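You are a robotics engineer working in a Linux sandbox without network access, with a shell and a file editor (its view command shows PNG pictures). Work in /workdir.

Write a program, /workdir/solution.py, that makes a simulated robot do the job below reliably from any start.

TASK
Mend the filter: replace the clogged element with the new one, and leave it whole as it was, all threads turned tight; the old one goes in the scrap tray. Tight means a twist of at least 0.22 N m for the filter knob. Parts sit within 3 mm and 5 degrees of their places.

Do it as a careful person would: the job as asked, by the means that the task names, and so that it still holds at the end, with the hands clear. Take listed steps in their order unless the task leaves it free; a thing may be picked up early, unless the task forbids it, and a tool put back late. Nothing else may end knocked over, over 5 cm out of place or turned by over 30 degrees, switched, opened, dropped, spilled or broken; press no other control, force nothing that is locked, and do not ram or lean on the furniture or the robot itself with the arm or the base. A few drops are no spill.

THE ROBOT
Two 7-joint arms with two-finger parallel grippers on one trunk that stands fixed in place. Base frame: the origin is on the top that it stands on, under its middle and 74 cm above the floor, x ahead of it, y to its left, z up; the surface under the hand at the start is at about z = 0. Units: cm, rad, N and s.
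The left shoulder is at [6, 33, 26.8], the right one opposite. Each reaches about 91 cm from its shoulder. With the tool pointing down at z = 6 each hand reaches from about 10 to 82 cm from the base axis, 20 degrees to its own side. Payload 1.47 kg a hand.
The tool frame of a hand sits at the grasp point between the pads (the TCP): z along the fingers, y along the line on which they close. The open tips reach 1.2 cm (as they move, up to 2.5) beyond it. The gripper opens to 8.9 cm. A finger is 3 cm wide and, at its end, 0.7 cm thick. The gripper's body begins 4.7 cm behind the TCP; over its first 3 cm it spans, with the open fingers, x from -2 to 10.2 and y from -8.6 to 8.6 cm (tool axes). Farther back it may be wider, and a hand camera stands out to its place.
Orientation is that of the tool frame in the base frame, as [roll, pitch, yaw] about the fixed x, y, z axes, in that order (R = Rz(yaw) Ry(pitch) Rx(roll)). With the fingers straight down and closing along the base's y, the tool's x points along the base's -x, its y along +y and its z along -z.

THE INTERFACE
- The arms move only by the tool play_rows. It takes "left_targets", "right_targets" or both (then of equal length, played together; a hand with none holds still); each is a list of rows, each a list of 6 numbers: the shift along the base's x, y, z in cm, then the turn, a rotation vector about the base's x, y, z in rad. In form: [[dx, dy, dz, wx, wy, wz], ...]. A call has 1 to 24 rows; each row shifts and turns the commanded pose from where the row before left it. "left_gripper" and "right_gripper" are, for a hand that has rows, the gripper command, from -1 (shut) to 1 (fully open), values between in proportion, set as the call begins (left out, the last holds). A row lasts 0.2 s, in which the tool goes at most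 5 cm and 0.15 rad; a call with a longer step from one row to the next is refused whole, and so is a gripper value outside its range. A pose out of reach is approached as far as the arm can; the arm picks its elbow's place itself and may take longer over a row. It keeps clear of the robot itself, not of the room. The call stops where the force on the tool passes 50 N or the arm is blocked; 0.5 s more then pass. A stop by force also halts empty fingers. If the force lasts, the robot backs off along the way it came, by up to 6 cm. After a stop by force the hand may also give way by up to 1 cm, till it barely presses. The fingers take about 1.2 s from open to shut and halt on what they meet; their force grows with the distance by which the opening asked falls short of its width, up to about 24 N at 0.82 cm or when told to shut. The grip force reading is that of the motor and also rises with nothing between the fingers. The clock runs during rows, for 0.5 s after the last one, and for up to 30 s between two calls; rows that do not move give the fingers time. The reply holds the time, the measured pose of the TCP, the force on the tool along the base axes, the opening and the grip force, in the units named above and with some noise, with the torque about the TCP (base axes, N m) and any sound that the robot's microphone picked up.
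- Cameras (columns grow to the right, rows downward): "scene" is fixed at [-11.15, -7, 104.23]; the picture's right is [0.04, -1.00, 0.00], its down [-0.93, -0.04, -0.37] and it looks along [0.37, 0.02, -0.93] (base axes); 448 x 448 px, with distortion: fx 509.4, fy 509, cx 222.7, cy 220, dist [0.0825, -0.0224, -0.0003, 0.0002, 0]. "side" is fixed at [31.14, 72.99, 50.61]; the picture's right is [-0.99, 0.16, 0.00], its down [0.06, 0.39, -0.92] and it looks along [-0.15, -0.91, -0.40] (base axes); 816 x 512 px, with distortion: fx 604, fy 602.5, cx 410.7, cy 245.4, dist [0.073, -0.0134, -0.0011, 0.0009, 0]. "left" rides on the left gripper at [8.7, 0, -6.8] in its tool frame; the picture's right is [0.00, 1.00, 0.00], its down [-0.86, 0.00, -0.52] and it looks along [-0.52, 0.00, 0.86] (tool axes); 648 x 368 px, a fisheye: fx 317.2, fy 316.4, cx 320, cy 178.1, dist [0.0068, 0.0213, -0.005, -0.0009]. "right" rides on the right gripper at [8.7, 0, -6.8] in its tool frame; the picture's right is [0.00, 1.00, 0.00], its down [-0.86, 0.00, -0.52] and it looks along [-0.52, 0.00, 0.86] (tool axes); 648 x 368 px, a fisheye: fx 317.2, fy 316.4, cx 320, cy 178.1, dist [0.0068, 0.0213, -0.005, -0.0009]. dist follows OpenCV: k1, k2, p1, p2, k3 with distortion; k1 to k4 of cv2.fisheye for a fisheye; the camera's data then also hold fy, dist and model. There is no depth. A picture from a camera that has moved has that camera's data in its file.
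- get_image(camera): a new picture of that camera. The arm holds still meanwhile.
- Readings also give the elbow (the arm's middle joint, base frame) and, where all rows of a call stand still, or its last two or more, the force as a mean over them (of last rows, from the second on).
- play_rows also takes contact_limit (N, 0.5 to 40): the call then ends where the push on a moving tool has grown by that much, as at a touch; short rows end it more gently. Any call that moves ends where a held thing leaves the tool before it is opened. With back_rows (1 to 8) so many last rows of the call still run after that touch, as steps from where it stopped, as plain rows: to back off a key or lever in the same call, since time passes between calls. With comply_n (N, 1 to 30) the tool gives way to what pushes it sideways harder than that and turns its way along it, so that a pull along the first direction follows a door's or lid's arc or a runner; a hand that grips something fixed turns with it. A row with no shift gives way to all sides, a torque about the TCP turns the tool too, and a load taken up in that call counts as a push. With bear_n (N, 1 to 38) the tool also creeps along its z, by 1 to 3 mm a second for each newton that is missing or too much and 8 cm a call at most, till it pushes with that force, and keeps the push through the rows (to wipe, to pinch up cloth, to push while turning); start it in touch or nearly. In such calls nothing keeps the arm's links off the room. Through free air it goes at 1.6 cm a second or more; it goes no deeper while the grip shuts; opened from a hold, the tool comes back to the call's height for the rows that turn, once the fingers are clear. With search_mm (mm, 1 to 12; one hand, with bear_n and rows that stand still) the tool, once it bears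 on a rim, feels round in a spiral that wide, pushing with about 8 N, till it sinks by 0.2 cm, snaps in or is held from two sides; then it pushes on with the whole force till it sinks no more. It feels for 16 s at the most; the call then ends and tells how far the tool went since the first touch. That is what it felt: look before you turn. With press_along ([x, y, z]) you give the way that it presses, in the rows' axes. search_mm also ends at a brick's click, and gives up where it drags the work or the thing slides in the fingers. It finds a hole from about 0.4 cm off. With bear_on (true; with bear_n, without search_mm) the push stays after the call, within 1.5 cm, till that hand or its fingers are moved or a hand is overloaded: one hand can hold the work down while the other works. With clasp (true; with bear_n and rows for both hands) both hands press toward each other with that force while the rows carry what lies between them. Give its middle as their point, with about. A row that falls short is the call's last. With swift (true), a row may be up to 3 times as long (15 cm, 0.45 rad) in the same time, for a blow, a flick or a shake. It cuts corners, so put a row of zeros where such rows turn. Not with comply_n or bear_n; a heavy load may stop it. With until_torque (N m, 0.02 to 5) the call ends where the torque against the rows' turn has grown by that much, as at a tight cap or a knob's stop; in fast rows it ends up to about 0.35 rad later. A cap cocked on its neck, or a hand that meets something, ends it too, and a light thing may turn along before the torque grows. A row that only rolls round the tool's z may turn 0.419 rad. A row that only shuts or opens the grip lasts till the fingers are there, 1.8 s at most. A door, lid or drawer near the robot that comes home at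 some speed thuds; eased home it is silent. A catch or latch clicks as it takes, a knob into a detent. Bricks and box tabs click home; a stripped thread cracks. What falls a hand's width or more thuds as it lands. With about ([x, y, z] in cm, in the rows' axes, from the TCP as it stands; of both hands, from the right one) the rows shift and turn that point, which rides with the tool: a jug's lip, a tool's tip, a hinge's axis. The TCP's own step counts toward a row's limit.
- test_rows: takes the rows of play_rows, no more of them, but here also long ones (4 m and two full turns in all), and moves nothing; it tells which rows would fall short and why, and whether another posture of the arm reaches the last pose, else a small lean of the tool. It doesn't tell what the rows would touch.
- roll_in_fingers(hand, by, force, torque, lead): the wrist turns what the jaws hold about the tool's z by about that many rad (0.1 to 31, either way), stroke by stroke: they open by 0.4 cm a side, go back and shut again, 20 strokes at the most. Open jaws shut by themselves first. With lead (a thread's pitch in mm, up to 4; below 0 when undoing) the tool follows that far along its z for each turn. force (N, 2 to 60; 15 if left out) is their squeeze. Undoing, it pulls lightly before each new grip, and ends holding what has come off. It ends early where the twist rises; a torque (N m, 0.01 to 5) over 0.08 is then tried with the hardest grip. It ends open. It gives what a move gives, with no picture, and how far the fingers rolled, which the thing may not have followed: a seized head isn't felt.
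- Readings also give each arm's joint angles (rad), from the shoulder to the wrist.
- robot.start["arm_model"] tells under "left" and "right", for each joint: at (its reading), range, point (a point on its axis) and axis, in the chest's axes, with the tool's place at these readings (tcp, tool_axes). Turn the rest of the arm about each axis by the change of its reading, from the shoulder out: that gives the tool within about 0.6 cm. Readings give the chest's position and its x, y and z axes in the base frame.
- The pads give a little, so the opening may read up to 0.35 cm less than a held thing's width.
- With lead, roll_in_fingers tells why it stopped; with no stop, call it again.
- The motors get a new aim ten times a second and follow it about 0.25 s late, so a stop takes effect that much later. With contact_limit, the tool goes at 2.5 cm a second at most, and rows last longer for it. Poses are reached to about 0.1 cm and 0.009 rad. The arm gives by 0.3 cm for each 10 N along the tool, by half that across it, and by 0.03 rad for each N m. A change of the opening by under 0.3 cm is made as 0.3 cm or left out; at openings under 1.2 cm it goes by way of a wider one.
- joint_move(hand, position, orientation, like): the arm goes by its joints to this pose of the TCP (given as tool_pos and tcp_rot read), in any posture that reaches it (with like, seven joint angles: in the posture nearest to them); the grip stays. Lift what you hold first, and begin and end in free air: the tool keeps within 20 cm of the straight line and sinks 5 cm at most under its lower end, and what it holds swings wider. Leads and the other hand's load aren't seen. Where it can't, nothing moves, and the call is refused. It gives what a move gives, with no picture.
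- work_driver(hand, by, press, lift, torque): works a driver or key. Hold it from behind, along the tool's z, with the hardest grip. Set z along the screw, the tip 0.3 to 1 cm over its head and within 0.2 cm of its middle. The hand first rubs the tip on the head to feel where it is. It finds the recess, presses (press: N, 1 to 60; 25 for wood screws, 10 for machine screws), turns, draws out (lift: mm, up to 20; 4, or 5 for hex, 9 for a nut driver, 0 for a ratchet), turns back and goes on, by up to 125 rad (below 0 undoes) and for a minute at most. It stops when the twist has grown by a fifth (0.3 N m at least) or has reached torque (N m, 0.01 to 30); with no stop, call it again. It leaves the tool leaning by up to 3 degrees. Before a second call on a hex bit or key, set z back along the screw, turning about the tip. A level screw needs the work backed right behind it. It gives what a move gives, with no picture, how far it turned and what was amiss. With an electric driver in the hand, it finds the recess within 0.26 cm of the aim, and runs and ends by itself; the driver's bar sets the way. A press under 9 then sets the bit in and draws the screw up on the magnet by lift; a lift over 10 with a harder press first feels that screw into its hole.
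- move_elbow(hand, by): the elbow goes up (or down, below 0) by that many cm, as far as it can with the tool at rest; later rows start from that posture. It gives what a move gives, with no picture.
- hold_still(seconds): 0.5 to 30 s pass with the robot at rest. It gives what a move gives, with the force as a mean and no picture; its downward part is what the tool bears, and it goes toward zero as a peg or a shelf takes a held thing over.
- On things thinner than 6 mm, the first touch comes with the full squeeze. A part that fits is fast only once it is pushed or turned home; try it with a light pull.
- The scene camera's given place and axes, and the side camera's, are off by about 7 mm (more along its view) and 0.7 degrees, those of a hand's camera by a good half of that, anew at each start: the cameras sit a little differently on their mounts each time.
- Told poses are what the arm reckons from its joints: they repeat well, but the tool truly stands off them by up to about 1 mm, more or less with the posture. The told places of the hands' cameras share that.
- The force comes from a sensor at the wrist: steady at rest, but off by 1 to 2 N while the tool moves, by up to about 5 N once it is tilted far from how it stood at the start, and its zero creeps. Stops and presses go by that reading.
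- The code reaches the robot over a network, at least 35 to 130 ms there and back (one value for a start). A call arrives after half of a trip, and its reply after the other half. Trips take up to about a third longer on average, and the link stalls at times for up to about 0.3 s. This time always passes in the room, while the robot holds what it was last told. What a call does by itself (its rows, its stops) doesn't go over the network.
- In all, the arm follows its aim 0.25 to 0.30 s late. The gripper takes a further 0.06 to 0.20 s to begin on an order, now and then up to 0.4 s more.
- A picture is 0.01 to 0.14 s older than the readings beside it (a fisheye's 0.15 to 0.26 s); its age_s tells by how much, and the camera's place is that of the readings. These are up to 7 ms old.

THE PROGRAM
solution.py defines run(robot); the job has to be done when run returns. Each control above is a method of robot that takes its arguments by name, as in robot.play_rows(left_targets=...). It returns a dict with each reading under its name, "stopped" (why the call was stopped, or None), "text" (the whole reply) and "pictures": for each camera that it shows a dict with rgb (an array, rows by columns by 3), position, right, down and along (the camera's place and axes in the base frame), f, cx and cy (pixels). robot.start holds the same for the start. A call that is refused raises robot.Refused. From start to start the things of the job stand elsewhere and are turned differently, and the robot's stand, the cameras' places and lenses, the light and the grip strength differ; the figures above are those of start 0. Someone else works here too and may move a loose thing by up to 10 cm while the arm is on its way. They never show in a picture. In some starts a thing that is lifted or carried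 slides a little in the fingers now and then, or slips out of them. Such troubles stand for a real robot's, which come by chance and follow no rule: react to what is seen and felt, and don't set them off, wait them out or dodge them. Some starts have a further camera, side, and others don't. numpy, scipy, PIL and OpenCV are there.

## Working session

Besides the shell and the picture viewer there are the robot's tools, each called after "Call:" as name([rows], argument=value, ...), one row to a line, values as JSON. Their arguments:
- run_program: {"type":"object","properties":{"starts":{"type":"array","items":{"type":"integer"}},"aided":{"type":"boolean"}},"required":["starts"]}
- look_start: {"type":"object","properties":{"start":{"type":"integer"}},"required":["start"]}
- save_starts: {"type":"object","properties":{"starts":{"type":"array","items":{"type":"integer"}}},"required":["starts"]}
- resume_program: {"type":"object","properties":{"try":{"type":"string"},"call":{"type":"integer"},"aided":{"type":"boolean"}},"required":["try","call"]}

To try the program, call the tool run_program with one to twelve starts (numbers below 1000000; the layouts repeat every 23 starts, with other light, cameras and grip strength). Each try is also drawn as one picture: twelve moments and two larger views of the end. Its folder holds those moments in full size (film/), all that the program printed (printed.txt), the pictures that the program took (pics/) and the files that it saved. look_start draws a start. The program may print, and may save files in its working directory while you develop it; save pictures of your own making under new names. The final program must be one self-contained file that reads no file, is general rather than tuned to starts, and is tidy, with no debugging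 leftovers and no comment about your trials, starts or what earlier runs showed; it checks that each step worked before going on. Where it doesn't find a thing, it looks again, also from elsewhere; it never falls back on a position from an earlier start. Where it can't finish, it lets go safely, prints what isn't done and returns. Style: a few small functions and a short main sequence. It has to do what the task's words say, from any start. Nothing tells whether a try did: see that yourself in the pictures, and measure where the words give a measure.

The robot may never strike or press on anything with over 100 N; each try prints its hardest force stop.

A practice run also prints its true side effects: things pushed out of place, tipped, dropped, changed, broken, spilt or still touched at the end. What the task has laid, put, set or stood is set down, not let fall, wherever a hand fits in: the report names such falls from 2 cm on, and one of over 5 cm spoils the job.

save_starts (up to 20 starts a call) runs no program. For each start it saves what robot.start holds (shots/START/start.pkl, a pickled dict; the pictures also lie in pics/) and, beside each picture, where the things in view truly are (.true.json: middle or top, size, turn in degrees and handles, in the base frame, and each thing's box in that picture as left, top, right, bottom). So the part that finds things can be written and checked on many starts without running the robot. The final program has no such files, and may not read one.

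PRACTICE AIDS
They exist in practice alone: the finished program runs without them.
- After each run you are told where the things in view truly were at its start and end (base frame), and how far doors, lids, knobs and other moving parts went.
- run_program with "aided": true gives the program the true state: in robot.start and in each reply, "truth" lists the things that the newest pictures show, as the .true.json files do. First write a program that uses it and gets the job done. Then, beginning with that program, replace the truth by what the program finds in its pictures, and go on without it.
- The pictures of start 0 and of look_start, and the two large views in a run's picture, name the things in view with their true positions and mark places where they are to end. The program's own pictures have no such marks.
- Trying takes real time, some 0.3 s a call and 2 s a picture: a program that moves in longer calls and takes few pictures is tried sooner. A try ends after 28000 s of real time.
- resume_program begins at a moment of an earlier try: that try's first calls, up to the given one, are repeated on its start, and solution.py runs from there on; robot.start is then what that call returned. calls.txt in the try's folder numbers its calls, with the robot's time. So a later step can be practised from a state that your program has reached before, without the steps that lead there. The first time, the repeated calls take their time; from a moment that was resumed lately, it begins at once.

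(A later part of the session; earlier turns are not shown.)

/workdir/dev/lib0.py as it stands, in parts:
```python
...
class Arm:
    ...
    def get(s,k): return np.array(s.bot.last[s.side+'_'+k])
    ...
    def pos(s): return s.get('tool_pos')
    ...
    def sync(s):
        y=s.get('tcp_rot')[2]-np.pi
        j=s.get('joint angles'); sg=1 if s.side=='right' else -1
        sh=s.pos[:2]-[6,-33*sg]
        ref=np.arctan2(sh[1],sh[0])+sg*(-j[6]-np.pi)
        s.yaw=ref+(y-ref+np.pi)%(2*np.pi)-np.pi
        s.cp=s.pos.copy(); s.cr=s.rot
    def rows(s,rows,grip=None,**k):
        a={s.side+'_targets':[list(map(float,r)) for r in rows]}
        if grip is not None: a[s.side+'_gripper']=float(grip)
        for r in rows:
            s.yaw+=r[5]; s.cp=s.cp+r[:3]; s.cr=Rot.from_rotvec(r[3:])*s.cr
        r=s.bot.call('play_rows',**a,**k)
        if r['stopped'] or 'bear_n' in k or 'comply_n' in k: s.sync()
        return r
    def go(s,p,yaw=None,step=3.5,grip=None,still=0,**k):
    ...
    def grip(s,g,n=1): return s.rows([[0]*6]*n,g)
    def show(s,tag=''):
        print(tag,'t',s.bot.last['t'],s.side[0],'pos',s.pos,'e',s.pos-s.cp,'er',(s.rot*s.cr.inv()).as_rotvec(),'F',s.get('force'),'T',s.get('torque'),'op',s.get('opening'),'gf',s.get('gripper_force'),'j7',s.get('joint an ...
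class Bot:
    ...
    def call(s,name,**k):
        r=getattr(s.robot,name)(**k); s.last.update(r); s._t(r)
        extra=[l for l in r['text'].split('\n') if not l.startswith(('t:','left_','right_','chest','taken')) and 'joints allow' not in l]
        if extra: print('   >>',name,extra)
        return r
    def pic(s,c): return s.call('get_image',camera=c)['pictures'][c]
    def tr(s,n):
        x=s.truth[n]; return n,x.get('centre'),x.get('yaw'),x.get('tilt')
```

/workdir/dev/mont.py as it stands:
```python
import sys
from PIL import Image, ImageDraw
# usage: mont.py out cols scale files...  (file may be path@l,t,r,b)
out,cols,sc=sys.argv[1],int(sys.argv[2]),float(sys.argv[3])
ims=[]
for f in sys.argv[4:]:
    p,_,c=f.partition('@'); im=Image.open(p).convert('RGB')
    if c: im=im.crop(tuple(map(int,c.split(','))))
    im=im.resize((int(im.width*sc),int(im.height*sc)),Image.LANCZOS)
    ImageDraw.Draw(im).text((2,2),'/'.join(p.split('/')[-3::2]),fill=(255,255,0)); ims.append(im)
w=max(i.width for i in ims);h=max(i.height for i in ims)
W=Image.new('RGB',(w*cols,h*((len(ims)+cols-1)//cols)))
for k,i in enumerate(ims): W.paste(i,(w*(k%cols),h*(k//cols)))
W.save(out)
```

Call:
resume_program(try="runs/008_start0", call=239, aided=true)

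```text
start 0: the program ran to its end; ended at 513 s after 77 calls; force stops 0; side effects: lf hood is still touched; picture: runs/009_start0/film.png
truly, at the start (base frame, cm): new element middle [18.7, 21.7, 2.8], turned -18.0 degrees; hold-down plate middle [22.3, 0.0, 9.7], turned -90.0 degrees; filter hood middle [22.3, 0.0, 7.9], turned -90.0 degrees; filter knob middle [22.3, 0.0, 14.0], turned -90.0 degrees; clogged element middle [22.3, 0.0, 6.2], turned -90.0 degrees; tray top [25.8, -33.0, 0.4], turned -90.0 degrees; leaflet middle [50.8, -4.7, 13.3], turned -87.0 degrees; scrap tray middle [25.8, -33.0, 1.8], turned -90.0 degrees; tool box lid middle [55.2, 47.0, 16.7], turned to -0.0 degrees (shut 0.0, open 105.0)
truly, at the end (base frame, cm): new element middle [22.3, 0.1, 6.2], turned -16.0 degrees; hold-down plate middle [22.3, 0.1, 9.7], turned -90.0 degrees; filter hood middle [22.4, -0.1, 11.1], turned -90.0 degrees; filter knob middle [32.1, -15.9, 1.5], turned 180.0 degrees; clogged element middle [25.7, -32.9, 3.2], turned -90.0 degrees; tray top [25.8, -33.0, 0.4], turned -90.0 degrees; leaflet middle [50.8, -4.7, 13.3], turned -87.0 degrees; tool box lid middle [55.2, 47.0, 16.7], turned to -0.0 degrees (shut 0.0, open 105.0); scrap tray middle [25.8, -33.0, 1.8], turned -90.0 degrees; tool box middle [55.3, 47.0, 6.2], turned -87.0 degrees
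truly, parts that move: tool box lid turns from 0 (shut) to 105 (open) degrees: -0 at the start, -0 to -0 on the way, -0 at the end
s was asked; the commanded pose now lies on the row's line, as far along as the tool got"]
off (0.2, 0) real [0.16 0.  ] end [ 0.12 -0.04 16.  ] F [-0.6  0.2 -1.3]
   >> play_rows ['the right tool went since the first touch: [-0.12, 0.04, -0.91]', 'stopped in row 2 (right hand): it sank and bears again, or is held from two sides; the commanded pose is now the measured one']
  searched t 481.3 r pos [22.29  0.04 13.74] e [0. 0. 0.] er [0. 0. 0.] F [-0.3 -0.1  0.4] T [ 0.01 -0.02  0.01] op 3.59 gf 24.2 j7 -1.854
('filter hood', [22.3, 0.0, 7.9], -90.0, 0)
   >> play_rows ["stopped in row 6 (right hand): the force on the tool changed by as much as was asked; the commanded pose now lies on the row's line, as far along as the tool got"]
off (-0.3, 0) real [-0.23 -0.02] end [-0.26  0.01 16.31] F [0.1 0.2 0.2]
   >> play_rows ['the right tool went since the first touch: [0.19, 0.0, -2.63]', 'stopped in row 2 (right hand): it sank and bears again, or is held from two sides; the commanded pose is now the measured one']
  searched t 491.0 r pos [22.24  0.01 13.69] e [0. 0. 0.] er [0. 0. 0.] F [ 0.2 -0.4  1. ] T [0. 0. 0.] op 3.59 gf 23.9 j7 -1.857
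('filter hood', [22.3, 0.1, 7.9], -90.0, 0)
   >> play_rows ["stopped in row 6 (right hand): the force on the tool changed by as much as was asked; the commanded pose now lies on the row's line, as far along as the tool got"]
off (0, 0.3) real [-0.07  0.32] end [-0.05  0.4  16.3 ] F [0.4 0.  0.3]
   >> play_rows ['the right tool went since the first touch: [0.0, -0.35, -2.62]', 'stopped in row 2 (right hand): it sank and bears again, or is held from two sides; the commanded pose is now the measured one']
  searched t 501.2 r pos [22.25  0.07 13.7 ] e [0. 0. 0.] er [0. 0. 0.] F [ 0.  -0.4  0.3] T [0.   0.01 0.01] op 3.59 gf 23.3 j7 -1.855
('filter hood', [22.3, 0.1, 7.9], -90.0, 0)
   >> play_rows ["stopped in row 6 (right hand): the force on the tool changed by as much as was asked; the commanded pose now lies on the row's line, as far along as the tool got"]
off (0.3, -0.3) real [ 0.31 -0.36] end [ 0.32 -0.25 16.31] F [ 0.2 -0.4  0.5]
   >> play_rows ['the right tool went since the first touch: [-0.28, 0.18, -2.62]', 'stopped in row 2 (right hand): it sank and bears again, or is held from two sides; the commanded pose is now the measured one']
  searched t 512.1 r pos [22.36 -0.11 13.7 ] e [0. 0. 0.] er [0. 0. 0.] F [ 0.  -0.3  0.4] T [0.   0.02 0.  ] op 3.59 gf 23.6 j7 -1.876
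('filter hood', [22.4, -0.1, 7.9], -90.0, 0)
```

```bash
cd /workdir; grep -v "changed by as much" runs/009_start0/printed.txt | cut -c1-230 | head -14; tail -2 runs/009_start0/calls.txt
```

```text
4 0 end [-0.03 -0.04 14.11] [ 0.002 -0.007  0.002] F [ 0.3 -0.2 -1. ] [0.02 0.05 0.02] ('filter hood', [22.3, 0.0, 8.3], -90.0, 1)
4 0.01 end [-0.03 -0.03 14.12] [-0.006  0.011 -0.001] F [ 0.4  0.1 -0.8] [-0.01  0.05  0.02] ('filter hood', [22.2, 0.0, 8.3], -90.0, 1)
4 0.02 end [ 0.05  0.07 14.16] [-0.005  0.02  -0.001] F [ 0.2  0.  -0.9] [0.   0.02 0.02] ('filter hood', [22.3, 0.1, 8.4], -90.0, 1)
4 0.03 end [ 0.07  0.05 14.13] [-0.008  0.028  0.001] F [ 0.   0.4 -1.1] [-0.05  0.    0.02] ('filter hood', [22.3, 0.0, 8.3], -90.0, 1)
4 -0.01 end [ 0.01  0.02 14.11] [-0.    -0.003 -0.001] F [ 0.2  0.  -1.1] [0.   0.02 0.01] ('filter hood', [22.4, 0.1, 8.3], -90.0, 0)
4 -0.02 end [-0.05  0.02 14.46] [ 0.004 -0.021 -0.001] F [0.4 0.2 0.1] [0.06 0.04 0.01] ('filter hood', [22.4, 0.1, 8.7], -90.0, 1)
4 -0.03 end [-0.05  0.06 14.48] [ 0.004 -0.03   0.   ] F [0.4 0.1 0.1] [0.03 0.06 0.01] ('filter hood', [22.5, 0.1, 8.7], -90.0, 2)
3 0.015 end [ 0.03  0.01 14.47] [ 0.013 -0.003 -0.001] F [ 0.1  0.1 -0.2] [ 0.   -0.01  0.03] ('filter hood', [22.4, 0.1, 8.7], -90.0, 1)
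3 0.03 end [-0.05 -0.11 14.44] [ 0.032 -0.003 -0.001] F [0.1 0.2 0.1] [0.05 0.03 0.01] ('filter hood', [22.3, 0.1, 8.6], -90.0, 2)
3 -0.015 end [-0.01  0.1  14.11] [-0.013  0.002 -0.002] F [ 0.   0.4 -1. ] [-0.06  0.    0.01] ('filter hood', [22.4, 0.1, 8.3], -90.0, 0)
3 -0.03 end [-0.03  0.12 14.14] [-0.03  -0.003 -0.002] F [ 0.1  0.  -0.8] [0.03 0.01 0.02] ('filter hood', [22.3, 0.0, 8.3], -90.0, 1)
off (0.2, 0) real [0.16 0.  ] end [ 0.12 -0.04 16.  ] F [-0.6  0.2 -1.3]
   >> play_rows ['the right tool went since the first touch: [-0.12, 0.04, -0.91]', 'stopped in row 2 (right hand): it sank and bears again, or is held from two sides; the commanded pose is now the measured one']
  searched t 481.3 r pos [22.29  0.04 13.74] e [0. 0. 0.] er [0. 0. 0.] F [-0.3 -0.1  0.4] T [ 0.01 -0.02  0.01] op 3.59 gf 24.2 j7 -1.854
315 512.2 s get_image
316 513.2 s play_rows
```

```bash
cd /workdir; cat dev/lib0.py > solution.py; cat >> solution.py <<'E'
def run(robot):
    b=Bot(robot); L,R=b.L,b.R
    c=np.array([22.3,0.0])
    def at(A,p,yaw=None,**k):
        A.sync(); A.go(p,yaw,**k)
    R.grip(0.3)
    at(R,[*c,22]); at(R,[32.06,-15.92,22]); at(R,[32.06,-15.92,3.9]); R.grip(-1); R.show(); at(R,[32.06,-15.92,22]); at(R,[*c,22]); b.pic('right')
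    for o in [(0,0),(0.15,0),(0.3,0),(0.45,0),(-0.3,0),(0,0.15),(0,0.3),(0,0.45),(0,0)]:
        at(R,[*(c+o),17.9],0); p=R.pos
        R.rows([[0,0,-0.08,0,0,0]]*20,contact_limit=2); b.pic('right')
        print('off',o,'real',(p[:2]-c),'end',R.pos-[*c,0],'F',R.F,b.tr('filter knob'))
        R.sync(); R.go([*R.pos[:2],17.9])
    R.rows([[0,0,-0.08,0,0,0]]*20,contact_limit=2)
    for k in range(16):
        r=R.rows([[0,0,0,0,0,-np.pi/12]]*12,bear_n=3,until_torque=0.12); R.show('turn %d'%k)
        if r['stopped']: break
        R.grip(0.3); R.rows([[0,0,0,0,0,np.pi/8]]*8); R.grip(-1)
    b.pic('right'); print(b.tr('filter knob'),R.yaw)
    for k in range(10):
        R.rows([[0,0,0,0,0,-0.03]]+[[0]*6]*2); R.show('tight'); print(R.get('tcp_rot')[2])
        if abs(R.get('torque')[2])>0.35: break
    b.pic('right'); print(b.tr('filter knob'))
    R.grip(0.3); at(R,[*c,24])
E
```

```text
(no output)
```

Call:
resume_program(try="runs/009_start0", call=315, aided=true)

```text
start 0: the program ran to its end; ended at 689 s after 100 calls; force stops 0; side effects: none; picture: runs/010_start0/film.png
truly, at the start (base frame, cm): new element middle [18.7, 21.7, 2.8], turned -18.0 degrees; hold-down plate middle [22.3, 0.0, 9.7], turned -90.0 degrees; filter hood middle [22.3, 0.0, 7.9], turned -90.0 degrees; filter knob middle [22.3, 0.0, 14.0], turned -90.0 degrees; clogged element middle [22.3, 0.0, 6.2], turned -90.0 degrees; tray top [25.8, -33.0, 0.4], turned -90.0 degrees; leaflet middle [50.8, -4.7, 13.3], turned -87.0 degrees; scrap tray middle [25.8, -33.0, 1.8], turned -90.0 degrees; tool box lid middle [55.2, 47.0, 16.7], turned to -0.0 degrees (shut 0.0, open 105.0)
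truly, at the end (base frame, cm): new element middle [22.3, 0.1, 6.2], turned -16.0 degrees; hold-down plate middle [22.3, 0.1, 9.7], turned -90.0 degrees; filter hood middle [22.4, -0.1, 7.9], turned -90.0 degrees; filter knob middle [22.3, 0.0, 13.9], turned 27.0 degrees; clogged element middle [25.7, -32.9, 3.2], turned -90.0 degrees; tray top [25.8, -33.0, 0.4], turned -90.0 degrees; leaflet middle [50.8, -4.7, 13.3], turned -87.0 degrees; tool box lid middle [55.2, 47.0, 16.7], turned to -0.0 degrees (shut 0.0, open 105.0); scrap tray middle [25.8, -33.0, 1.8], turned -90.0 degrees; tool box middle [55.3, 47.0, 6.2], turned -87.0 degrees
truly, parts that move: tool box lid turns from 0 (shut) to 105 (open) degrees: -0 at the start, -0 to -0 on the way, -0 at the end
1.8] T [0.05 0.01 0.03] op 1.32 gf 24.2 j7 1.019
turn 6 t 634.8 r pos [22.17 -0.01 16.47] e [0. 0. 0.] er [0. 0. 0.] F [-2.6 -4.5  3.5] T [0.01 0.03 0.03] op 1.32 gf 24.2 j7 0.997
turn 7 t 644.9 r pos [22.17 -0.01 16.43] e [0. 0. 0.] er [0. 0. 0.] F [-2.1 -4.   1.6] T [0.07 0.05 0.04] op 1.27 gf 24.1 j7 0.983
turn 8 t 654.2 r pos [22.18 -0.03 16.35] e [0. 0. 0.] er [0. 0. 0.] F [-2.6 -4.7  1.5] T [ 0.08 -0.02  0.05] op 1.32 gf 24.1 j7 0.97
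turn 9 t 663.5 r pos [22.22 -0.02 16.33] e [0. 0. 0.] er [0. 0. 0.] F [-2.7 -3.5  1.6] T [0.05 0.01 0.04] op 1.32 gf 24.1 j7 0.962
   >> play_rows ['stopped in row 11 (right hand): the torque grew by the amount asked; the commanded pose is now the measured one']
turn 10 t 672.2 r pos [22.21 -0.05 16.26] e [0. 0. 0.] er [0. 0. 0.] F [-0.6 -1.2  0.6] T [ 0.02  0.04 -0.03] op 1.32 gf 23.8 j7 0.22
('filter knob', [22.3, 0.0, 14.0], 44.0, 0) -2.377592653589793
tight t 673.5 r pos [22.21 -0.05 16.26] e [0. 0. 0.] er [ 0.002 -0.001  0.003] F [ 0.7 -0.2 -0.1] T [0.01 0.07 0.12] op 1.27 gf 23.8 j7 0.248
0.737
tight t 674.7 r pos [22.21 -0.05 16.26] e [0. 0. 0.] er [ 0.001 -0.002  0.003] F [ 0.2 -0.3  0.1] T [0.02 0.02 0.11] op 1.27 gf 24.1 j7 0.276
0.707
tight t 676.0 r pos [22.21 -0.05 16.26] e [0. 0. 0.] er [ 0.002 -0.001  0.003] F [ 0.3  0.1 -0.3] T [0.   0.03 0.14] op 1.27 gf 23.7 j7 0.304
0.677
tight t 677.2 r pos [22.2  -0.05 16.26] e [-0.01  0.    0.  ] er [ 0.001 -0.002  0.005] F [-0.1 -0.1 -0.3] T [0.04 0.01 0.13] op 1.32 gf 24.2 j7 0.332
0.649
tight t 678.4 r pos [22.2  -0.05 16.26] e [-0.01  0.    0.  ] er [ 0.003 -0.003  0.007] F [1.4 2.  0.1] T [0.03 0.17 0.17] op 1.32 gf 23.9 j7 0.358
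0.621
tight t 679.7 r pos [22.2  -0.05 16.26] e [-0.01  0.    0.  ] er [ 0.001 -0.002  0.004] F [-2.2 -4.   3.3] T [ 0.22 -0.25  0.17] op 1.32 gf 24.1 j7 0.391
0.588
tight t 680.9 r pos [22.2  -0.04 16.26] e [-0.01  0.01  0.  ] er [ 0.    -0.002  0.008] F [-0.1 -1.7  0.8] T [ 0.26 -0.23  0.17] op 1.32 gf 23.9 j7 0.417
0.562
tight t 682.1 r pos [22.2  -0.04 16.26] e [-0.01  0.01  0.  ] er [ 0.    -0.003  0.008] F [-1.7 -4.1  3.3] T [ 0.25 -0.26  0.24] op 1.32 gf 24.0 j7 0.445
0.532
tight t 683.3 r pos [22.19 -0.04 16.26] e [-0.02  0.01  0.  ] er [ 0.001 -0.004  0.005] F [0.3 0.2 0.3] T [-0.24  0.26  0.3 ] op 1.32 gf 24.4 j7 0.478
0.499
tight t 684.5 r pos [22.2  -0.04 16.26] e [-0.01  0.01  0.  ] er [ 0.    -0.003  0.007] F [-2.4 -3.8  3.7] T [ 0.2  -0.24  0.33] op 1.32 gf 24.0 j7 0.504
0.471
('filter knob', [22.3, 0.0, 13.9], 27.0, 0)
```

```bash
cd /workdir; grep -v "changed by as much" runs/010_start0/printed.txt | cut -c1-230 | head -24; tail -2 runs/010_start0/calls.txt
```

```text
 t 520.6 r pos [ 32.09 -15.8    3.87] e [ 0.03  0.12 -0.03] er [-0.007 -0.001  0.001] F [ 0.4 -0.1 -0.5] T [0.02 0.05 0.01] op 1.32 gf 23.3 j7 -2.196
off (0, 0) real [ 0.08 -0.04] end [ 0.01 -0.02 17.  ] F [-0.1  0.  -0.1] ('filter knob', [22.3, 0.0, 14.6], 180.0, 0)
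off (0.15, 0) real [0.18 0.03] end [ 0.06 -0.02 17.01] F [-1.4  0.  -2.9] ('filter knob', [22.3, 0.0, 14.6], 180.0, 0)
off (0.3, 0) real [ 0.28 -0.01] end [ 0.12 -0.01 17.02] F [-2.9 -0.5  0.4] ('filter knob', [22.3, 0.0, 14.6], 180.0, 0)
off (0.45, 0) real [ 0.44 -0.03] end [ 0.42  0.05 17.06] F [0.4 0.  0.1] ('filter knob', [22.6, 0.1, 14.7], 180.0, 1)
off (-0.3, 0) real [-0.27 -0.06] end [-0.24 -0.04 17.07] F [0.5 0.4 0.1] ('filter knob', [22.0, 0.0, 14.7], 180.0, 1)
off (0, 0.15) real [-0.03  0.17] end [ 0.08 -0.01 17.01] F [ 2.5 -2.9  1. ] ('filter knob', [22.3, 0.0, 14.6], 180.0, 0)
off (0, 0.3) real [0.03 0.3 ] end [ 0.05  0.32 17.05] F [0.1 0.1 0.2] ('filter knob', [22.2, 0.4, 14.7], 180.0, 1)
off (0, 0.45) real [-0.02  0.48] end [ 0.01  0.49 17.08] F [ 0.3 -0.1  0.5] ('filter knob', [22.2, 0.5, 14.7], 180.0, 1)
off (0, 0) real [-0.02  0.01] end [ 0.04 -0.02 17.02] F [ 2.3 -1.  -1. ] ('filter knob', [22.3, 0.0, 14.6], 180.0, 0)
turn 0 t 579.6 r pos [22.18 -0.03 16.98] e [0. 0. 0.] er [0. 0. 0.] F [-4.7 -3.7  1.9] T [0.03 0.07 0.04] op 1.32 gf 23.7 j7 1.127
turn 1 t 589.7 r pos [22.21 -0.   16.84] e [0. 0. 0.] er [0. 0. 0.] F [-2.5 -4.4  2. ] T [0.02 0.02 0.04] op 1.32 gf 23.8 j7 1.11
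turn 2 t 598.5 r pos [22.26 -0.02 16.71] e [0. 0. 0.] er [0. 0. 0.] F [-1.9 -5.3  1.3] T [0.12 0.01 0.04] op 1.32 gf 24.2 j7 1.075
turn 3 t 607.8 r pos [22.17 -0.01 16.69] e [0. 0. 0.] er [0. 0. 0.] F [-2.3 -3.7  2.2] T [0.03 0.19 0.03] op 1.32 gf 24.1 j7 1.061
turn 4 t 616.9 r pos [22.18 -0.   16.6 ] e [0. 0. 0.] er [0. 0. 0.] F [-3.2 -4.4  4. ] T [0.03 0.   0.04] op 1.32 gf 24.1 j7 1.045
turn 5 t 626.0 r pos [22.18 -0.01 16.56] e [0. 0. 0.] er [0. 0. 0.] F [-2.5 -4.1  1.8] T [0.05 0.01 0.03] op 1.32 gf 24.2 j7 1.019
turn 6 t 634.8 r pos [22.17 -0.01 16.47] e [0. 0. 0.] er [0. 0. 0.] F [-2.6 -4.5  3.5] T [0.01 0.03 0.03] op 1.32 gf 24.2 j7 0.997
turn 7 t 644.9 r pos [22.17 -0.01 16.43] e [0. 0. 0.] er [0. 0. 0.] F [-2.1 -4.   1.6] T [0.07 0.05 0.04] op 1.27 gf 24.1 j7 0.983
turn 8 t 654.2 r pos [22.18 -0.03 16.35] e [0. 0. 0.] er [0. 0. 0.] F [-2.6 -4.7  1.5] T [ 0.08 -0.02  0.05] op 1.32 gf 24.1 j7 0.97
turn 9 t 663.5 r pos [22.22 -0.02 16.33] e [0. 0. 0.] er [0. 0. 0.] F [-2.7 -3.5  1.6] T [0.05 0.01 0.04] op 1.32 gf 24.1 j7 0.962
   >> play_rows ['stopped in row 11 (right hand): the torque grew by the amount asked; the commanded pose is now the measured one']
turn 10 t 672.2 r pos [22.21 -0.05 16.26] e [0. 0. 0.] er [0. 0. 0.] F [-0.6 -1.2  0.6] T [ 0.02  0.04 -0.03] op 1.32 gf 23.8 j7 0.22
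('filter knob', [22.3, 0.0, 14.0], 44.0, 0) -2.377592653589793
tight t 673.5 r pos [22.21 -0.05 16.26] e [0. 0. 0.] er [ 0.002 -0.001  0.003] F [ 0.7 -0.2 -0.1] T [0.01 0.07 0.12] op 1.27 gf 23.8 j7 0.248
414 687.1 s play_rows
415 688.5 s play_rows
```

```bash
cd /workdir
cat dev/lib0.py > solution.py; cat >> solution.py <<'E'
def run(robot):
    b=Bot(robot); L,R=b.L,b.R
    c=np.array([22.3,0.0])
    def at(A,p,yaw=None,**k):
        A.sync(); A.go(p,yaw,**k)
    R.grip(0.3)
    at(R,[*c,22]); at(R,[32.06,-15.92,22]); at(R,[32.06,-15.92,3.9]); R.grip(-1); R.show(); at(R,[32.06,-15.92,22]); at(R,[*c,22])
    at(R,[*c,17.9],-2.0)
    R.rows([[0,0,-0.08,0,0,0]]*20,contact_limit=2); R.show()
    R.rows([[0,0,0.1,0,0,0]]*3+[[0]*6]*2); R.show('pull'); R.rows([[0,0,-0.1,0,0,0]]*3)
    for k in range(16):
        r=R.rows([[0,0,-0.0625/12,0,0,-np.pi/12]]*12,until_torque=0.12); R.show('turn %d'%k)
        if r['stopped']: break
        R.rows([[0,0,0.1,0,0,0]]*3+[[0]*6]*2); R.show('  pull'); R.rows([[0,0,-0.1,0,0,0]]*3)
        R.grip(0.3); R.rows([[0,0,0,0,0,np.pi/8]]*8); R.grip(-1)
    b.pic('right'); print(b.tr('filter knob'),R.yaw)
    for t in (0.2,0.3,0.4,0.5):
        R.rows([[0,0,0,0,0,-0.03]]*20,until_torque=t); R.show('tight'); b.call('hold_still',seconds=1); R.show('   held'); b.pic('right'); print(b.tr('filter knob'))
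    R.grip(0.3); b.pic('right'); print(b.tr('filter knob')); R.grip(-1)
    for k in range(14):
        R.rows([[0,0,0,0,0,0.04]]+[[0]*6]*2); R.show('loosen')
    R.grip(0.3)
E
```

```text
(no output)
```

Call:
resume_program(try="runs/009_start0", call=315, aided=true)

```text
start 0: the program ran to its end; ended at 697 s after 103 calls; force stops 0; side effects: none; picture: runs/011_start0/film.png
truly, at the start (base frame, cm): new element middle [18.7, 21.7, 2.8], turned -18.0 degrees; hold-down plate middle [22.3, 0.0, 9.7], turned -90.0 degrees; filter hood middle [22.3, 0.0, 7.9], turned -90.0 degrees; filter knob middle [22.3, 0.0, 14.0], turned -90.0 degrees; clogged element middle [22.3, 0.0, 6.2], turned -90.0 degrees; tray top [25.8, -33.0, 0.4], turned -90.0 degrees; leaflet middle [50.8, -4.7, 13.3], turned -87.0 degrees; scrap tray middle [25.8, -33.0, 1.8], turned -90.0 degrees; tool box lid middle [55.2, 47.0, 16.7], turned to -0.0 degrees (shut 0.0, open 105.0)
truly, at the end (base frame, cm): new element middle [22.3, 0.1, 6.2], turned -16.0 degrees; hold-down plate middle [22.3, 0.1, 9.7], turned -90.0 degrees; filter hood middle [22.4, -0.1, 7.9], turned -90.0 degrees; filter knob middle [22.3, 0.0, 13.9], turned -101.0 degrees; clogged element middle [25.7, -32.9, 3.2], turned -90.0 degrees; tray top [25.8, -33.0, 0.4], turned -90.0 degrees; leaflet middle [50.8, -4.7, 13.3], turned -87.0 degrees; tool box lid middle [55.2, 47.0, 16.7], turned to -0.0 degrees (shut 0.0, open 105.0); scrap tray middle [25.8, -33.0, 1.8], turned -90.0 degrees; tool box middle [55.3, 47.0, 6.2], turned -87.0 degrees
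truly, parts that move: tool box lid turns from 0 (shut) to 105 (open) degrees: -0 at the start, -0 to -0 on the way, -0 at the end
15.78] e [0. 0. 0.] er [0. 0. 0.] F [ 0.   0.1 -0.4] T [ 0.08  0.1  -0.06] op 1.97 gf 23.8 j7 3.035
   held t 675.1 r pos [22.26  0.02 15.78] e [0. 0. 0.] er [ 0.    -0.     0.003] F [-0.2 -1.8  0.8] T [ 0.07 -0.16  0.1 ] op 1.97 gf 23.4 j7 3.033
('filter knob', [22.3, 0.0, 13.9], -109.0, 0)
('filter knob', [22.3, 0.0, 13.9], -109.0, 0)
loosen t 679.7 r pos [22.26  0.03 15.77] e [ 0.    0.01 -0.01] er [ 0.002 -0.001 -0.007] F [ 0.1  0.  -0.1] T [ 0.08  0.02 -0.17] op 1.97 gf 24.0 j7 3.005
loosen t 680.9 r pos [22.26  0.03 15.77] e [ 0.    0.01 -0.01] er [ 0.002 -0.001 -0.005] F [ 0.2 -0.5  0.1] T [ 0.05  0.   -0.13] op 1.97 gf 23.8 j7 2.967
loosen t 682.1 r pos [22.26  0.03 15.77] e [ 0.    0.01 -0.01] er [ 0.002 -0.001 -0.   ] F [-0.1 -0.4  0.4] T [ 0.06  0.06 -0.15] op 2.0 gf 23.8 j7 2.923
loosen t 683.3 r pos [22.26  0.02 15.77] e [ 0.    0.   -0.01] er [ 0.002 -0.001 -0.005] F [-0.1  0.  -0.1] T [ 0.05  0.01 -0.14] op 2.0 gf 23.8 j7 2.89
loosen t 684.5 r pos [22.26  0.03 15.77] e [ 0.    0.01 -0.01] er [ 0.002 -0.001 -0.001] F [-0.2 -0.1  0. ] T [ 0.08  0.04 -0.14] op 2.0 gf 23.9 j7 2.848
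loosen t 685.8 r pos [22.25  0.02 15.77] e [-0.01  0.   -0.01] er [ 0.002 -0.001 -0.003] F [-0.1  0.2 -0.1] T [ 0.01  0.   -0.1 ] op 2.0 gf 23.4 j7 2.812
loosen t 687.0 r pos [22.25  0.02 15.77] e [-0.01  0.   -0.01] er [ 0.002 -0.001 -0.004] F [ 0.2 -0.1 -0.2] T [ 0.   -0.02 -0.06] op 2.0 gf 23.9 j7 2.775
loosen t 688.2 r pos [22.25  0.02 15.77] e [-0.01  0.   -0.01] er [ 0.002 -0.    -0.004] F [ 0.2 -0.1  0. ] T [ 0.    0.01 -0.08] op 2.0 gf 23.7 j7 2.737
loosen t 689.4 r pos [22.25  0.01 15.77] e [-0.01 -0.01 -0.01] er [ 0.002 -0.    -0.004] F [ 0.  -0.4 -0.1] T [ 0.07 -0.01 -0.05] op 2.0 gf 24.3 j7 2.698
loosen t 690.7 r pos [22.25  0.01 15.77] e [-0.01 -0.01 -0.01] er [ 0.002 -0.    -0.003] F [ 0.   0.1 -0.2] T [ 0.01  0.02 -0.05] op 1.97 gf 24.1 j7 2.66
loosen t 691.9 r pos [22.25  0.01 15.77] e [-0.01 -0.01 -0.01] er [ 0.002  0.002 -0.005] F [-0.1 -0.1 -0.1] T [ 0.12  0.04 -0.15] op 1.97 gf 23.3 j7 2.623
loosen t 693.1 r pos [22.25 -0.   15.77] e [-0.01 -0.02 -0.01] er [ 0.004  0.002 -0.009] F [ 0.  -0.8  0.1] T [ 0.07 -0.03 -0.36] op 1.97 gf 23.7 j7 2.588
loosen t 694.4 r pos [22.25 -0.   15.77] e [-0.01 -0.02 -0.01] er [ 0.004  0.002 -0.007] F [-1.  -1.1  1.4] T [-0.14 -0.06 -0.08] op 1.97 gf 23.7 j7 2.546
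loosen t 695.6 r pos [22.25 -0.   15.77] e [-0.01 -0.02 -0.01] er [ 0.004  0.004 -0.007] F [-0.9 -2.1  1.9] T [-0.03 -0.17 -0.11] op 1.97 gf 24.6 j7 2.508
```

```bash
cd /workdir; cat runs/011_start0/printed.txt | sed 's/ e \[.*\] F/ F/' | cut -c1-150 | awk 'NR<10 || NR>21'
```

```text
 t 520.6 r pos [ 32.03 -15.82   3.91] F [ 0.3  0.  -0.4] T [0.01 0.04 0.01] op 1.32 gf 23.7 j7 -2.199
   >> play_rows ["stopped in row 11 (right hand): the force on the tool changed by as much as was asked; the commanded pose now lies on the row's line
 t 531.4 r pos [22.28  0.02 17.01] F [ 0.2  0.1 -0.3] T [-0.06  0.07  0.04] op 1.32 gf 23.7 j7 0.04
pull t 533.0 r pos [22.4   0.03 17.3 ] F [ 0.3  0.  -0.6] T [0.01 0.05 0.01] op 1.32 gf 23.6 j7 0.038
turn 0 t 537.3 r pos [22.24 -0.05 16.98] F [-3.1 -3.5  3.3] T [-0.23  0.08  0.05] op 1.32 gf 24.0 j7 3.074
  pull t 538.9 r pos [22.24 -0.06 16.98] F [-1.9 -1.2 -3.5] T [-0.14  0.07  0.01] op 1.32 gf 23.9 j7 3.07
turn 1 t 548.9 r pos [22.23 -0.07 16.84] F [-4.1 -3.6  3.6] T [0.03 0.   0.03] op 1.32 gf 24.3 j7 3.063
  pull t 550.5 r pos [22.24 -0.07 16.84] F [-2.4 -1.  -2.7] T [0.09 0.01 0.04] op 1.32 gf 24.1 j7 3.061
turn 2 t 560.8 r pos [22.23 -0.09 16.74] F [-5.3 -4.   3.9] T [-0.19  0.05  0.05] op 1.32 gf 24.2 j7 3.053
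  pull t 634.2 r pos [22.22 -0.08 16.02] F [-1.9 -1.4 -3.6] T [-0.04  0.08 -0.02] op 2.0 gf 23.8 j7 3.016
turn 9 t 644.1 r pos [22.21 -0.07 15.87] F [-3.4 -2.5  1.6] T [0.02 0.03 0.04] op 2.0 gf 23.8 j7 3.005
  pull t 645.7 r pos [22.21 -0.07 15.87] F [-2.5 -0.9 -5.1] T [ 0.01  0.02 -0.02] op 2.0 gf 24.2 j7 3.002
   >> play_rows ['stopped in row 12 (right hand): the torque grew by the amount asked; the commanded pose is now the measured one']
turn 10 t 656.2 r pos [22.26 -0.   15.78] F [-0.1  1.  -0.1] T [ 0.07  0.06 -0.05] op 1.97 gf 24.3 j7 2.574
('filter knob', [22.3, 0.0, 14.0], -79.0, 0) -4.701592653589794
   >> play_rows ['stopped in row 9 (right hand): the torque grew by the amount asked; the commanded pose is now the measured one']
tight t 660.9 r pos [22.26  0.01 15.78] F [-0.2  0.6  0.3] T [-0.04 -0.05 -0.07] op 1.97 gf 23.9 j7 2.805
   held t 662.5 r pos [22.25  0.01 15.78] F [ 0.1 -0.1  0.3] T [-0.02 -0.03 -0.04] op 1.97 gf 23.9 j7 2.801
('filter knob', [22.3, 0.0, 13.9], -92.0, 0)
   >> play_rows ['stopped in row 5 (right hand): the torque grew by the amount asked; the commanded pose is now the measured one']
tight t 665.2 r pos [22.26  0.01 15.78] F [-0.1  0.4 -0.3] T [ 0.05  0.04 -0.16] op 1.97 gf 23.9 j7 2.918
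   held t 666.8 r pos [22.26  0.01 15.78] F [ 0.2 -0.1  0.1] T [ 0.03  0.03 -0.03] op 1.97 gf 23.8 j7 2.913
('filter knob', [22.3, 0.0, 13.9], -98.0, 0)
   >> play_rows ['stopped in row 5 (right hand): the torque grew by the amount asked; the commanded pose is now the measured one']
tight t 669.4 r pos [22.26  0.01 15.78] F [-0.4 -0.4  0.1] T [ 0.1   0.03 -0.14] op 1.97 gf 24.4 j7 3.012
   held t 671.0 r pos [22.26  0.01 15.78] F [-0.9 -1.4  1.5] T [-0.05 -0.09  0.02] op 1.97 gf 23.7 j7 3.011
('filter knob', [22.3, 0.0, 13.9], -104.0, 0)
   >> play_rows ['stopped in row 5 (right hand): the torque grew by the amount asked; the commanded pose is now the measured one']
tight t 673.5 r pos [22.26  0.02 15.78] F [ 0.   0.1 -0.4] T [ 0.08  0.1  -0.06] op 1.97 gf 23.8 j7 3.035
   held t 675.1 r pos [22.26  0.02 15.78] F [-0.2 -1.8  0.8] T [ 0.07 -0.16  0.1 ] op 1.97 gf 23.4 j7 3.033
('filter knob', [22.3, 0.0, 13.9], -109.0, 0)
('filter knob', [22.3, 0.0, 13.9], -109.0, 0)
loosen t 679.7 r pos [22.26  0.03 15.77] F [ 0.1  0.  -0.1] T [ 0.08  0.02 -0.17] op 1.97 gf 24.0 j7 3.005
loosen t 680.9 r pos [22.26  0.03 15.77] F [ 0.2 -0.5  0.1] T [ 0.05  0.   -0.13] op 1.97 gf 23.8 j7 2.967
loosen t 682.1 r pos [22.26  0.03 15.77] F [-0.1 -0.4  0.4] T [ 0.06  0.06 -0.15] op 2.0 gf 23.8 j7 2.923
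loosen t 683.3 r pos [22.26  0.02 15.77] F [-0.1  0.  -0.1] T [ 0.05  0.01 -0.14] op 2.0 gf 23.8 j7 2.89
loosen t 684.5 r pos [22.26  0.03 15.77] F [-0.2 -0.1  0. ] T [ 0.08  0.04 -0.14] op 2.0 gf 23.9 j7 2.848
loosen t 685.8 r pos [22.25  0.02 15.77] F [-0.1  0.2 -0.1] T [ 0.01  0.   -0.1 ] op 2.0 gf 23.4 j7 2.812
loosen t 687.0 r pos [22.25  0.02 15.77] F [ 0.2 -0.1 -0.2] T [ 0.   -0.02 -0.06] op 2.0 gf 23.9 j7 2.775
loosen t 688.2 r pos [22.25  0.02 15.77] F [ 0.2 -0.1  0. ] T [ 0.    0.01 -0.08] op 2.0 gf 23.7 j7 2.737
loosen t 689.4 r pos [22.25  0.01 15.77] F [ 0.  -0.4 -0.1] T [ 0.07 -0.01 -0.05] op 2.0 gf 24.3 j7 2.698
loosen t 690.7 r pos [22.25  0.01 15.77] F [ 0.   0.1 -0.2] T [ 0.01  0.02 -0.05] op 1.97 gf 24.1 j7 2.66
loosen t 691.9 r pos [22.25  0.01 15.77] F [-0.1 -0.1 -0.1] T [ 0.12  0.04 -0.15] op 1.97 gf 23.3 j7 2.623
loosen t 693.1 r pos [22.25 -0.   15.77] F [ 0.  -0.8  0.1] T [ 0.07 -0.03 -0.36] op 1.97 gf 23.7 j7 2.588
loosen t 694.4 r pos [22.25 -0.   15.77] F [-1.  -1.1  1.4] T [-0.14 -0.06 -0.08] op 1.97 gf 23.7 j7 2.546
loosen t 695.6 r pos [22.25 -0.   15.77] F [-0.9 -2.1  1.9] T [-0.03 -0.17 -0.11] op 1.97 gf 24.6 j7 2.508
```

```bash
cd /workdir
cat dev/lib0.py > solution.py; cat >> solution.py <<'E'
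def run(robot):
    b=Bot(robot); L,R=b.L,b.R
    def test(A,p,yaw):
        A.sync(); top=np.array([*p[:2],22.])
        rows=[[*(top-A.pos),0,0,yaw-A.yaw],[0,0,p[2]-22,0,0,0]]
        rows=[[x/4 for x in rows[0]]]*4+[rows[1]]
        r=robot.test_rows(**{A.side+'_targets':[list(map(float,x)) for x in rows]})
        return r
    r=test(L,[30,20,5],0); print({k:v for k,v in r.items() if k!='truth'})
    for p in ([10.3,22.1,5.1],[15.3,18.6,5.1],[14.9,10.6,5.1],[20.8,24.5,5.1]):
        for yaw in (-0.8,0,0.8,1.57,2.4,3.14,3.9):
            print('L',p,yaw,test(L,p,yaw)['text'][:330].replace('\n',' | '))
    L.go([30,45,35])
    for yaw in (0,-0.8,-1.57,-2.4,-3.14,-3.9):
        print('R',yaw,test(R,[10.3,22.1,5.1],yaw)['text'][:330].replace('\n',' | '))
E
```

```text
(no output)
```

Call:
run_program(starts=[4], aided=true)

```text
start 4: the program ran to its end; ended at 4 s after 36 calls; force stops 0; side effects: none; picture: runs/012_start4/film.png
truly, at the start (base frame, cm): new element middle [10.3, 22.1, 2.8], turned 82.0 degrees; hold-down plate middle [27.3, 10.0, 9.7], turned -90.0 degrees; filter hood middle [27.3, 10.0, 7.9], turned -90.0 degrees; filter knob middle [27.3, 10.0, 14.0], turned -90.0 degrees; clogged element middle [27.3, 10.0, 6.2], turned -90.0 degrees; tray top [30.8, -23.0, 0.4], turned -90.0 degrees; leaflet middle [46.8, 11.5, 13.3], turned -91.0 degrees; scrap tray middle [30.8, -23.0, 1.8], turned -90.0 degrees
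truly, at the end (base frame, cm): new element middle [10.3, 22.1, 2.8], turned 82.0 degrees; hold-down plate middle [27.3, 10.0, 9.7], turned -90.0 degrees; filter hood middle [27.3, 10.0, 7.9], turned -90.0 degrees; filter knob middle [27.3, 10.0, 14.0], turned -90.0 degrees; clogged element middle [27.3, 10.0, 6.2], turned -90.0 degrees; tray top [30.8, -23.0, 0.4], turned -90.0 degrees; leaflet middle [46.8, 11.5, 13.3], turned -91.0 degrees; tool box lid middle [60.2, 57.0, 16.7], turned to -0.0 degrees (shut 0.0, open 105.0); scrap tray middle [30.8, -23.0, 1.8], turned -90.0 degrees; tool box middle [60.3, 57.0, 6.2], turned -87.0 degrees
truly, parts that move: tool box lid turns from 0 (shut) to 105 (open) degrees: -0 at the start, -0 to -0 on the way, -0 at the end
 row 5 (row 5: the arm would meet the robot's body; short by 16.4 cm and 0.0 rad; another posture of the arm reaches the last pose)
L [15.3, 18.6, 5.1] 0 every row is in reach
L [15.3, 18.6, 5.1] 0.8 every row is in reach
L [15.3, 18.6, 5.1] 1.57 every row is in reach
L [15.3, 18.6, 5.1] 2.4 every row is in reach
L [15.3, 18.6, 5.1] 3.14 every row is in reach
L [15.3, 18.6, 5.1] 3.9 every row is in reach
L [14.9, 10.6, 5.1] -0.8 every row is in reach
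L [14.9, 10.6, 5.1] 0 every row is in reach
L [14.9, 10.6, 5.1] 0.8 every row is in reach
L [14.9, 10.6, 5.1] 1.57 every row is in reach
L [14.9, 10.6, 5.1] 2.4 every row is in reach
L [14.9, 10.6, 5.1] 3.14 every row is in reach
L [14.9, 10.6, 5.1] 3.9 every row is in reach
L [20.8, 24.5, 5.1] -0.8 left hand would fall short: row 5 (row 5: the arm would meet the robot's body; short by 16.8 cm and 0.0 rad; no clear posture reaches the last pose from here; it does with the tool turned by [-0.175, 0.192, 0.0] rad about the base axes)
L [20.8, 24.5, 5.1] 0 every row is in reach
L [20.8, 24.5, 5.1] 0.8 every row is in reach
L [20.8, 24.5, 5.1] 1.57 every row is in reach
L [20.8, 24.5, 5.1] 2.4 every row is in reach
L [20.8, 24.5, 5.1] 3.14 every row is in reach
L [20.8, 24.5, 5.1] 3.9 every row is in reach
R 0 right hand would fall short: row 4, 5 (row 4: the arm would meet the other arm; short by 2.8 cm and 0.0 rad; no clear posture reaches the last pose from here)
R -0.8 right hand would fall short: row 4, 5 (row 4: the arm would meet the other arm; short by 4.1 cm and 0.07 rad; no clear posture reaches the last pose from here; it does with the tool turned by [0.384, 0.367, 0.0] rad about the base axes)
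R -1.57 right hand would fall short: row 4, 5 (row 4: the arm would meet the other arm; short by 4.4 cm and 0.14 rad; no clear posture reaches the last pose from here; it does with the tool turned by [0.367, 0.367, 0.0] rad about the base axes)
R -2.4 right hand would fall short: row 4, 5 (row 4: the arm would meet the other arm; short by 3.4 cm and 0.157 rad; no clear posture reaches the last pose from here)
R -3.14 right hand would fall short: row 4, 5 (row 4: the arm would meet the other arm; short by 3.5 cm and 0.209 rad; no clear posture reaches the last pose from here)
R -3.9 right hand would fall short: row 5 (row 5: the arm would meet the other arm; short by 16.2 cm and 0.0 rad; no clear posture reaches the last pose from here; it does with the tool turned by [0.192, -0.175, 0.0] rad about the base axes)
```

```bash
cd /workdir; head -c 3800 runs/012_start4/printed.txt
```

```text
{'stopped': None, 'text': 'every row is in reach', 'every row is in reach': '', 'pictures': {}}
L [10.3, 22.1, 5.1] -0.8 left hand would fall short: row 4, 5 (row 4: the arm would meet the robot's body; short by 4.3 cm and 0.122 rad; no clear posture reaches the last pose from here; it does with the tool turned by [0.384, 0.367, 0.0] rad about the base axes)
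L [10.3, 22.1, 5.1] 0 left hand would fall short: row 4, 5 (row 4: the arm would meet the robot's body; short by 3.8 cm and 0.0 rad; no clear posture reaches the last pose from here)
L [10.3, 22.1, 5.1] 0.8 left hand would fall short: row 4, 5 (row 4: the arm would meet the robot's body; short by 4.7 cm and 0.122 rad; no clear posture reaches the last pose from here)
L [10.3, 22.1, 5.1] 1.57 left hand would fall short: row 5 (row 5: the arm would meet the robot's body; short by 15.6 cm and 0.0 rad; no clear posture reaches the last pose from here; it does with the tool turned by [0.0, 0.262, 0.0] rad about the base axes)
L [10.3, 22.1, 5.1] 2.4 left hand would fall short: row 5 (row 5: the arm would meet the robot's body; short by 14.8 cm and 0.0 rad; no clear posture reaches the last pose from here; it does with the tool turned by [0.192, -0.175, 0.0] rad about the base axes)
L [10.3, 22.1, 5.1] 3.14 left hand would fall short: row 4, 5 (row 4: the arm would meet the robot's body; short by 1.8 cm and 0.175 rad; no clear posture reaches the last pose from here)
L [10.3, 22.1, 5.1] 3.9 left hand would fall short: row 4, 5 (row 4: the arm would meet the robot's body; short by 3.7 cm and 0.471 rad; no clear posture reaches the last pose from here)
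L [15.3, 18.6, 5.1] -0.8 left hand would fall short: row 5 (row 5: the arm would meet the robot's body; short by 16.4 cm and 0.0 rad; another posture of the arm reaches the last pose)
L [15.3, 18.6, 5.1] 0 every row is in reach
L [15.3, 18.6, 5.1] 0.8 every row is in reach
L [15.3, 18.6, 5.1] 1.57 every row is in reach
L [15.3, 18.6, 5.1] 2.4 every row is in reach
L [15.3, 18.6, 5.1] 3.14 every row is in reach
L [15.3, 18.6, 5.1] 3.9 every row is in reach
L [14.9, 10.6, 5.1] -0.8 every row is in reach
L [14.9, 10.6, 5.1] 0 every row is in reach
L [14.9, 10.6, 5.1] 0.8 every row is in reach
L [14.9, 10.6, 5.1] 1.57 every row is in reach
L [14.9, 10.6, 5.1] 2.4 every row is in reach
L [14.9, 10.6, 5.1] 3.14 every row is in reach
L [14.9, 10.6, 5.1] 3.9 every row is in reach
L [20.8, 24.5, 5.1] -0.8 left hand would fall short: row 5 (row 5: the arm would meet the robot's body; short by 16.8 cm and 0.0 rad; no clear posture reaches the last pose from here; it does with the tool turned by [-0.175, 0.192, 0.0] rad about the base axes)
L [20.8, 24.5, 5.1] 0 every row is in reach
L [20.8, 24.5, 5.1] 0.8 every row is in reach
L [20.8, 24.5, 5.1] 1.57 every row is in reach
L [20.8, 24.5, 5.1] 2.4 every row is in reach
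L [20.8, 24.5, 5.1] 3.14 every row is in reach
L [20.8, 24.5, 5.1] 3.9 every row is in reach
R 0 right hand would fall short: row 4, 5 (row 4: the arm would meet the other arm; short by 2.8 cm and 0.0 rad; no clear posture reaches the last pose from here)
R -0.8 right hand would fall short: row 4, 5 (row 4: the arm would meet the other arm; short by 4.1 cm and 0.07 rad; no clear posture reaches the last pose from here; it does with the tool turned by [0.384, 0.367, 0.0] rad about the base axes)
R -1.57 right hand would fall short: row 4, 5 (row 4: the arm would meet the other arm; short by 4.4 cm and 0.14 rad; no clear posture reaches the last pose from here; it does with the tool turned by [0.367, 0.367, 0.0] rad about the base axes)
R -2.4 right hand would fall short: row 4, 5 (row 4: the arm would meet the other arm; short by 3.4 cm and 0.157 rad; no clear posture reaches the last pose from here)
R -3.14 right hand would fall sho
```

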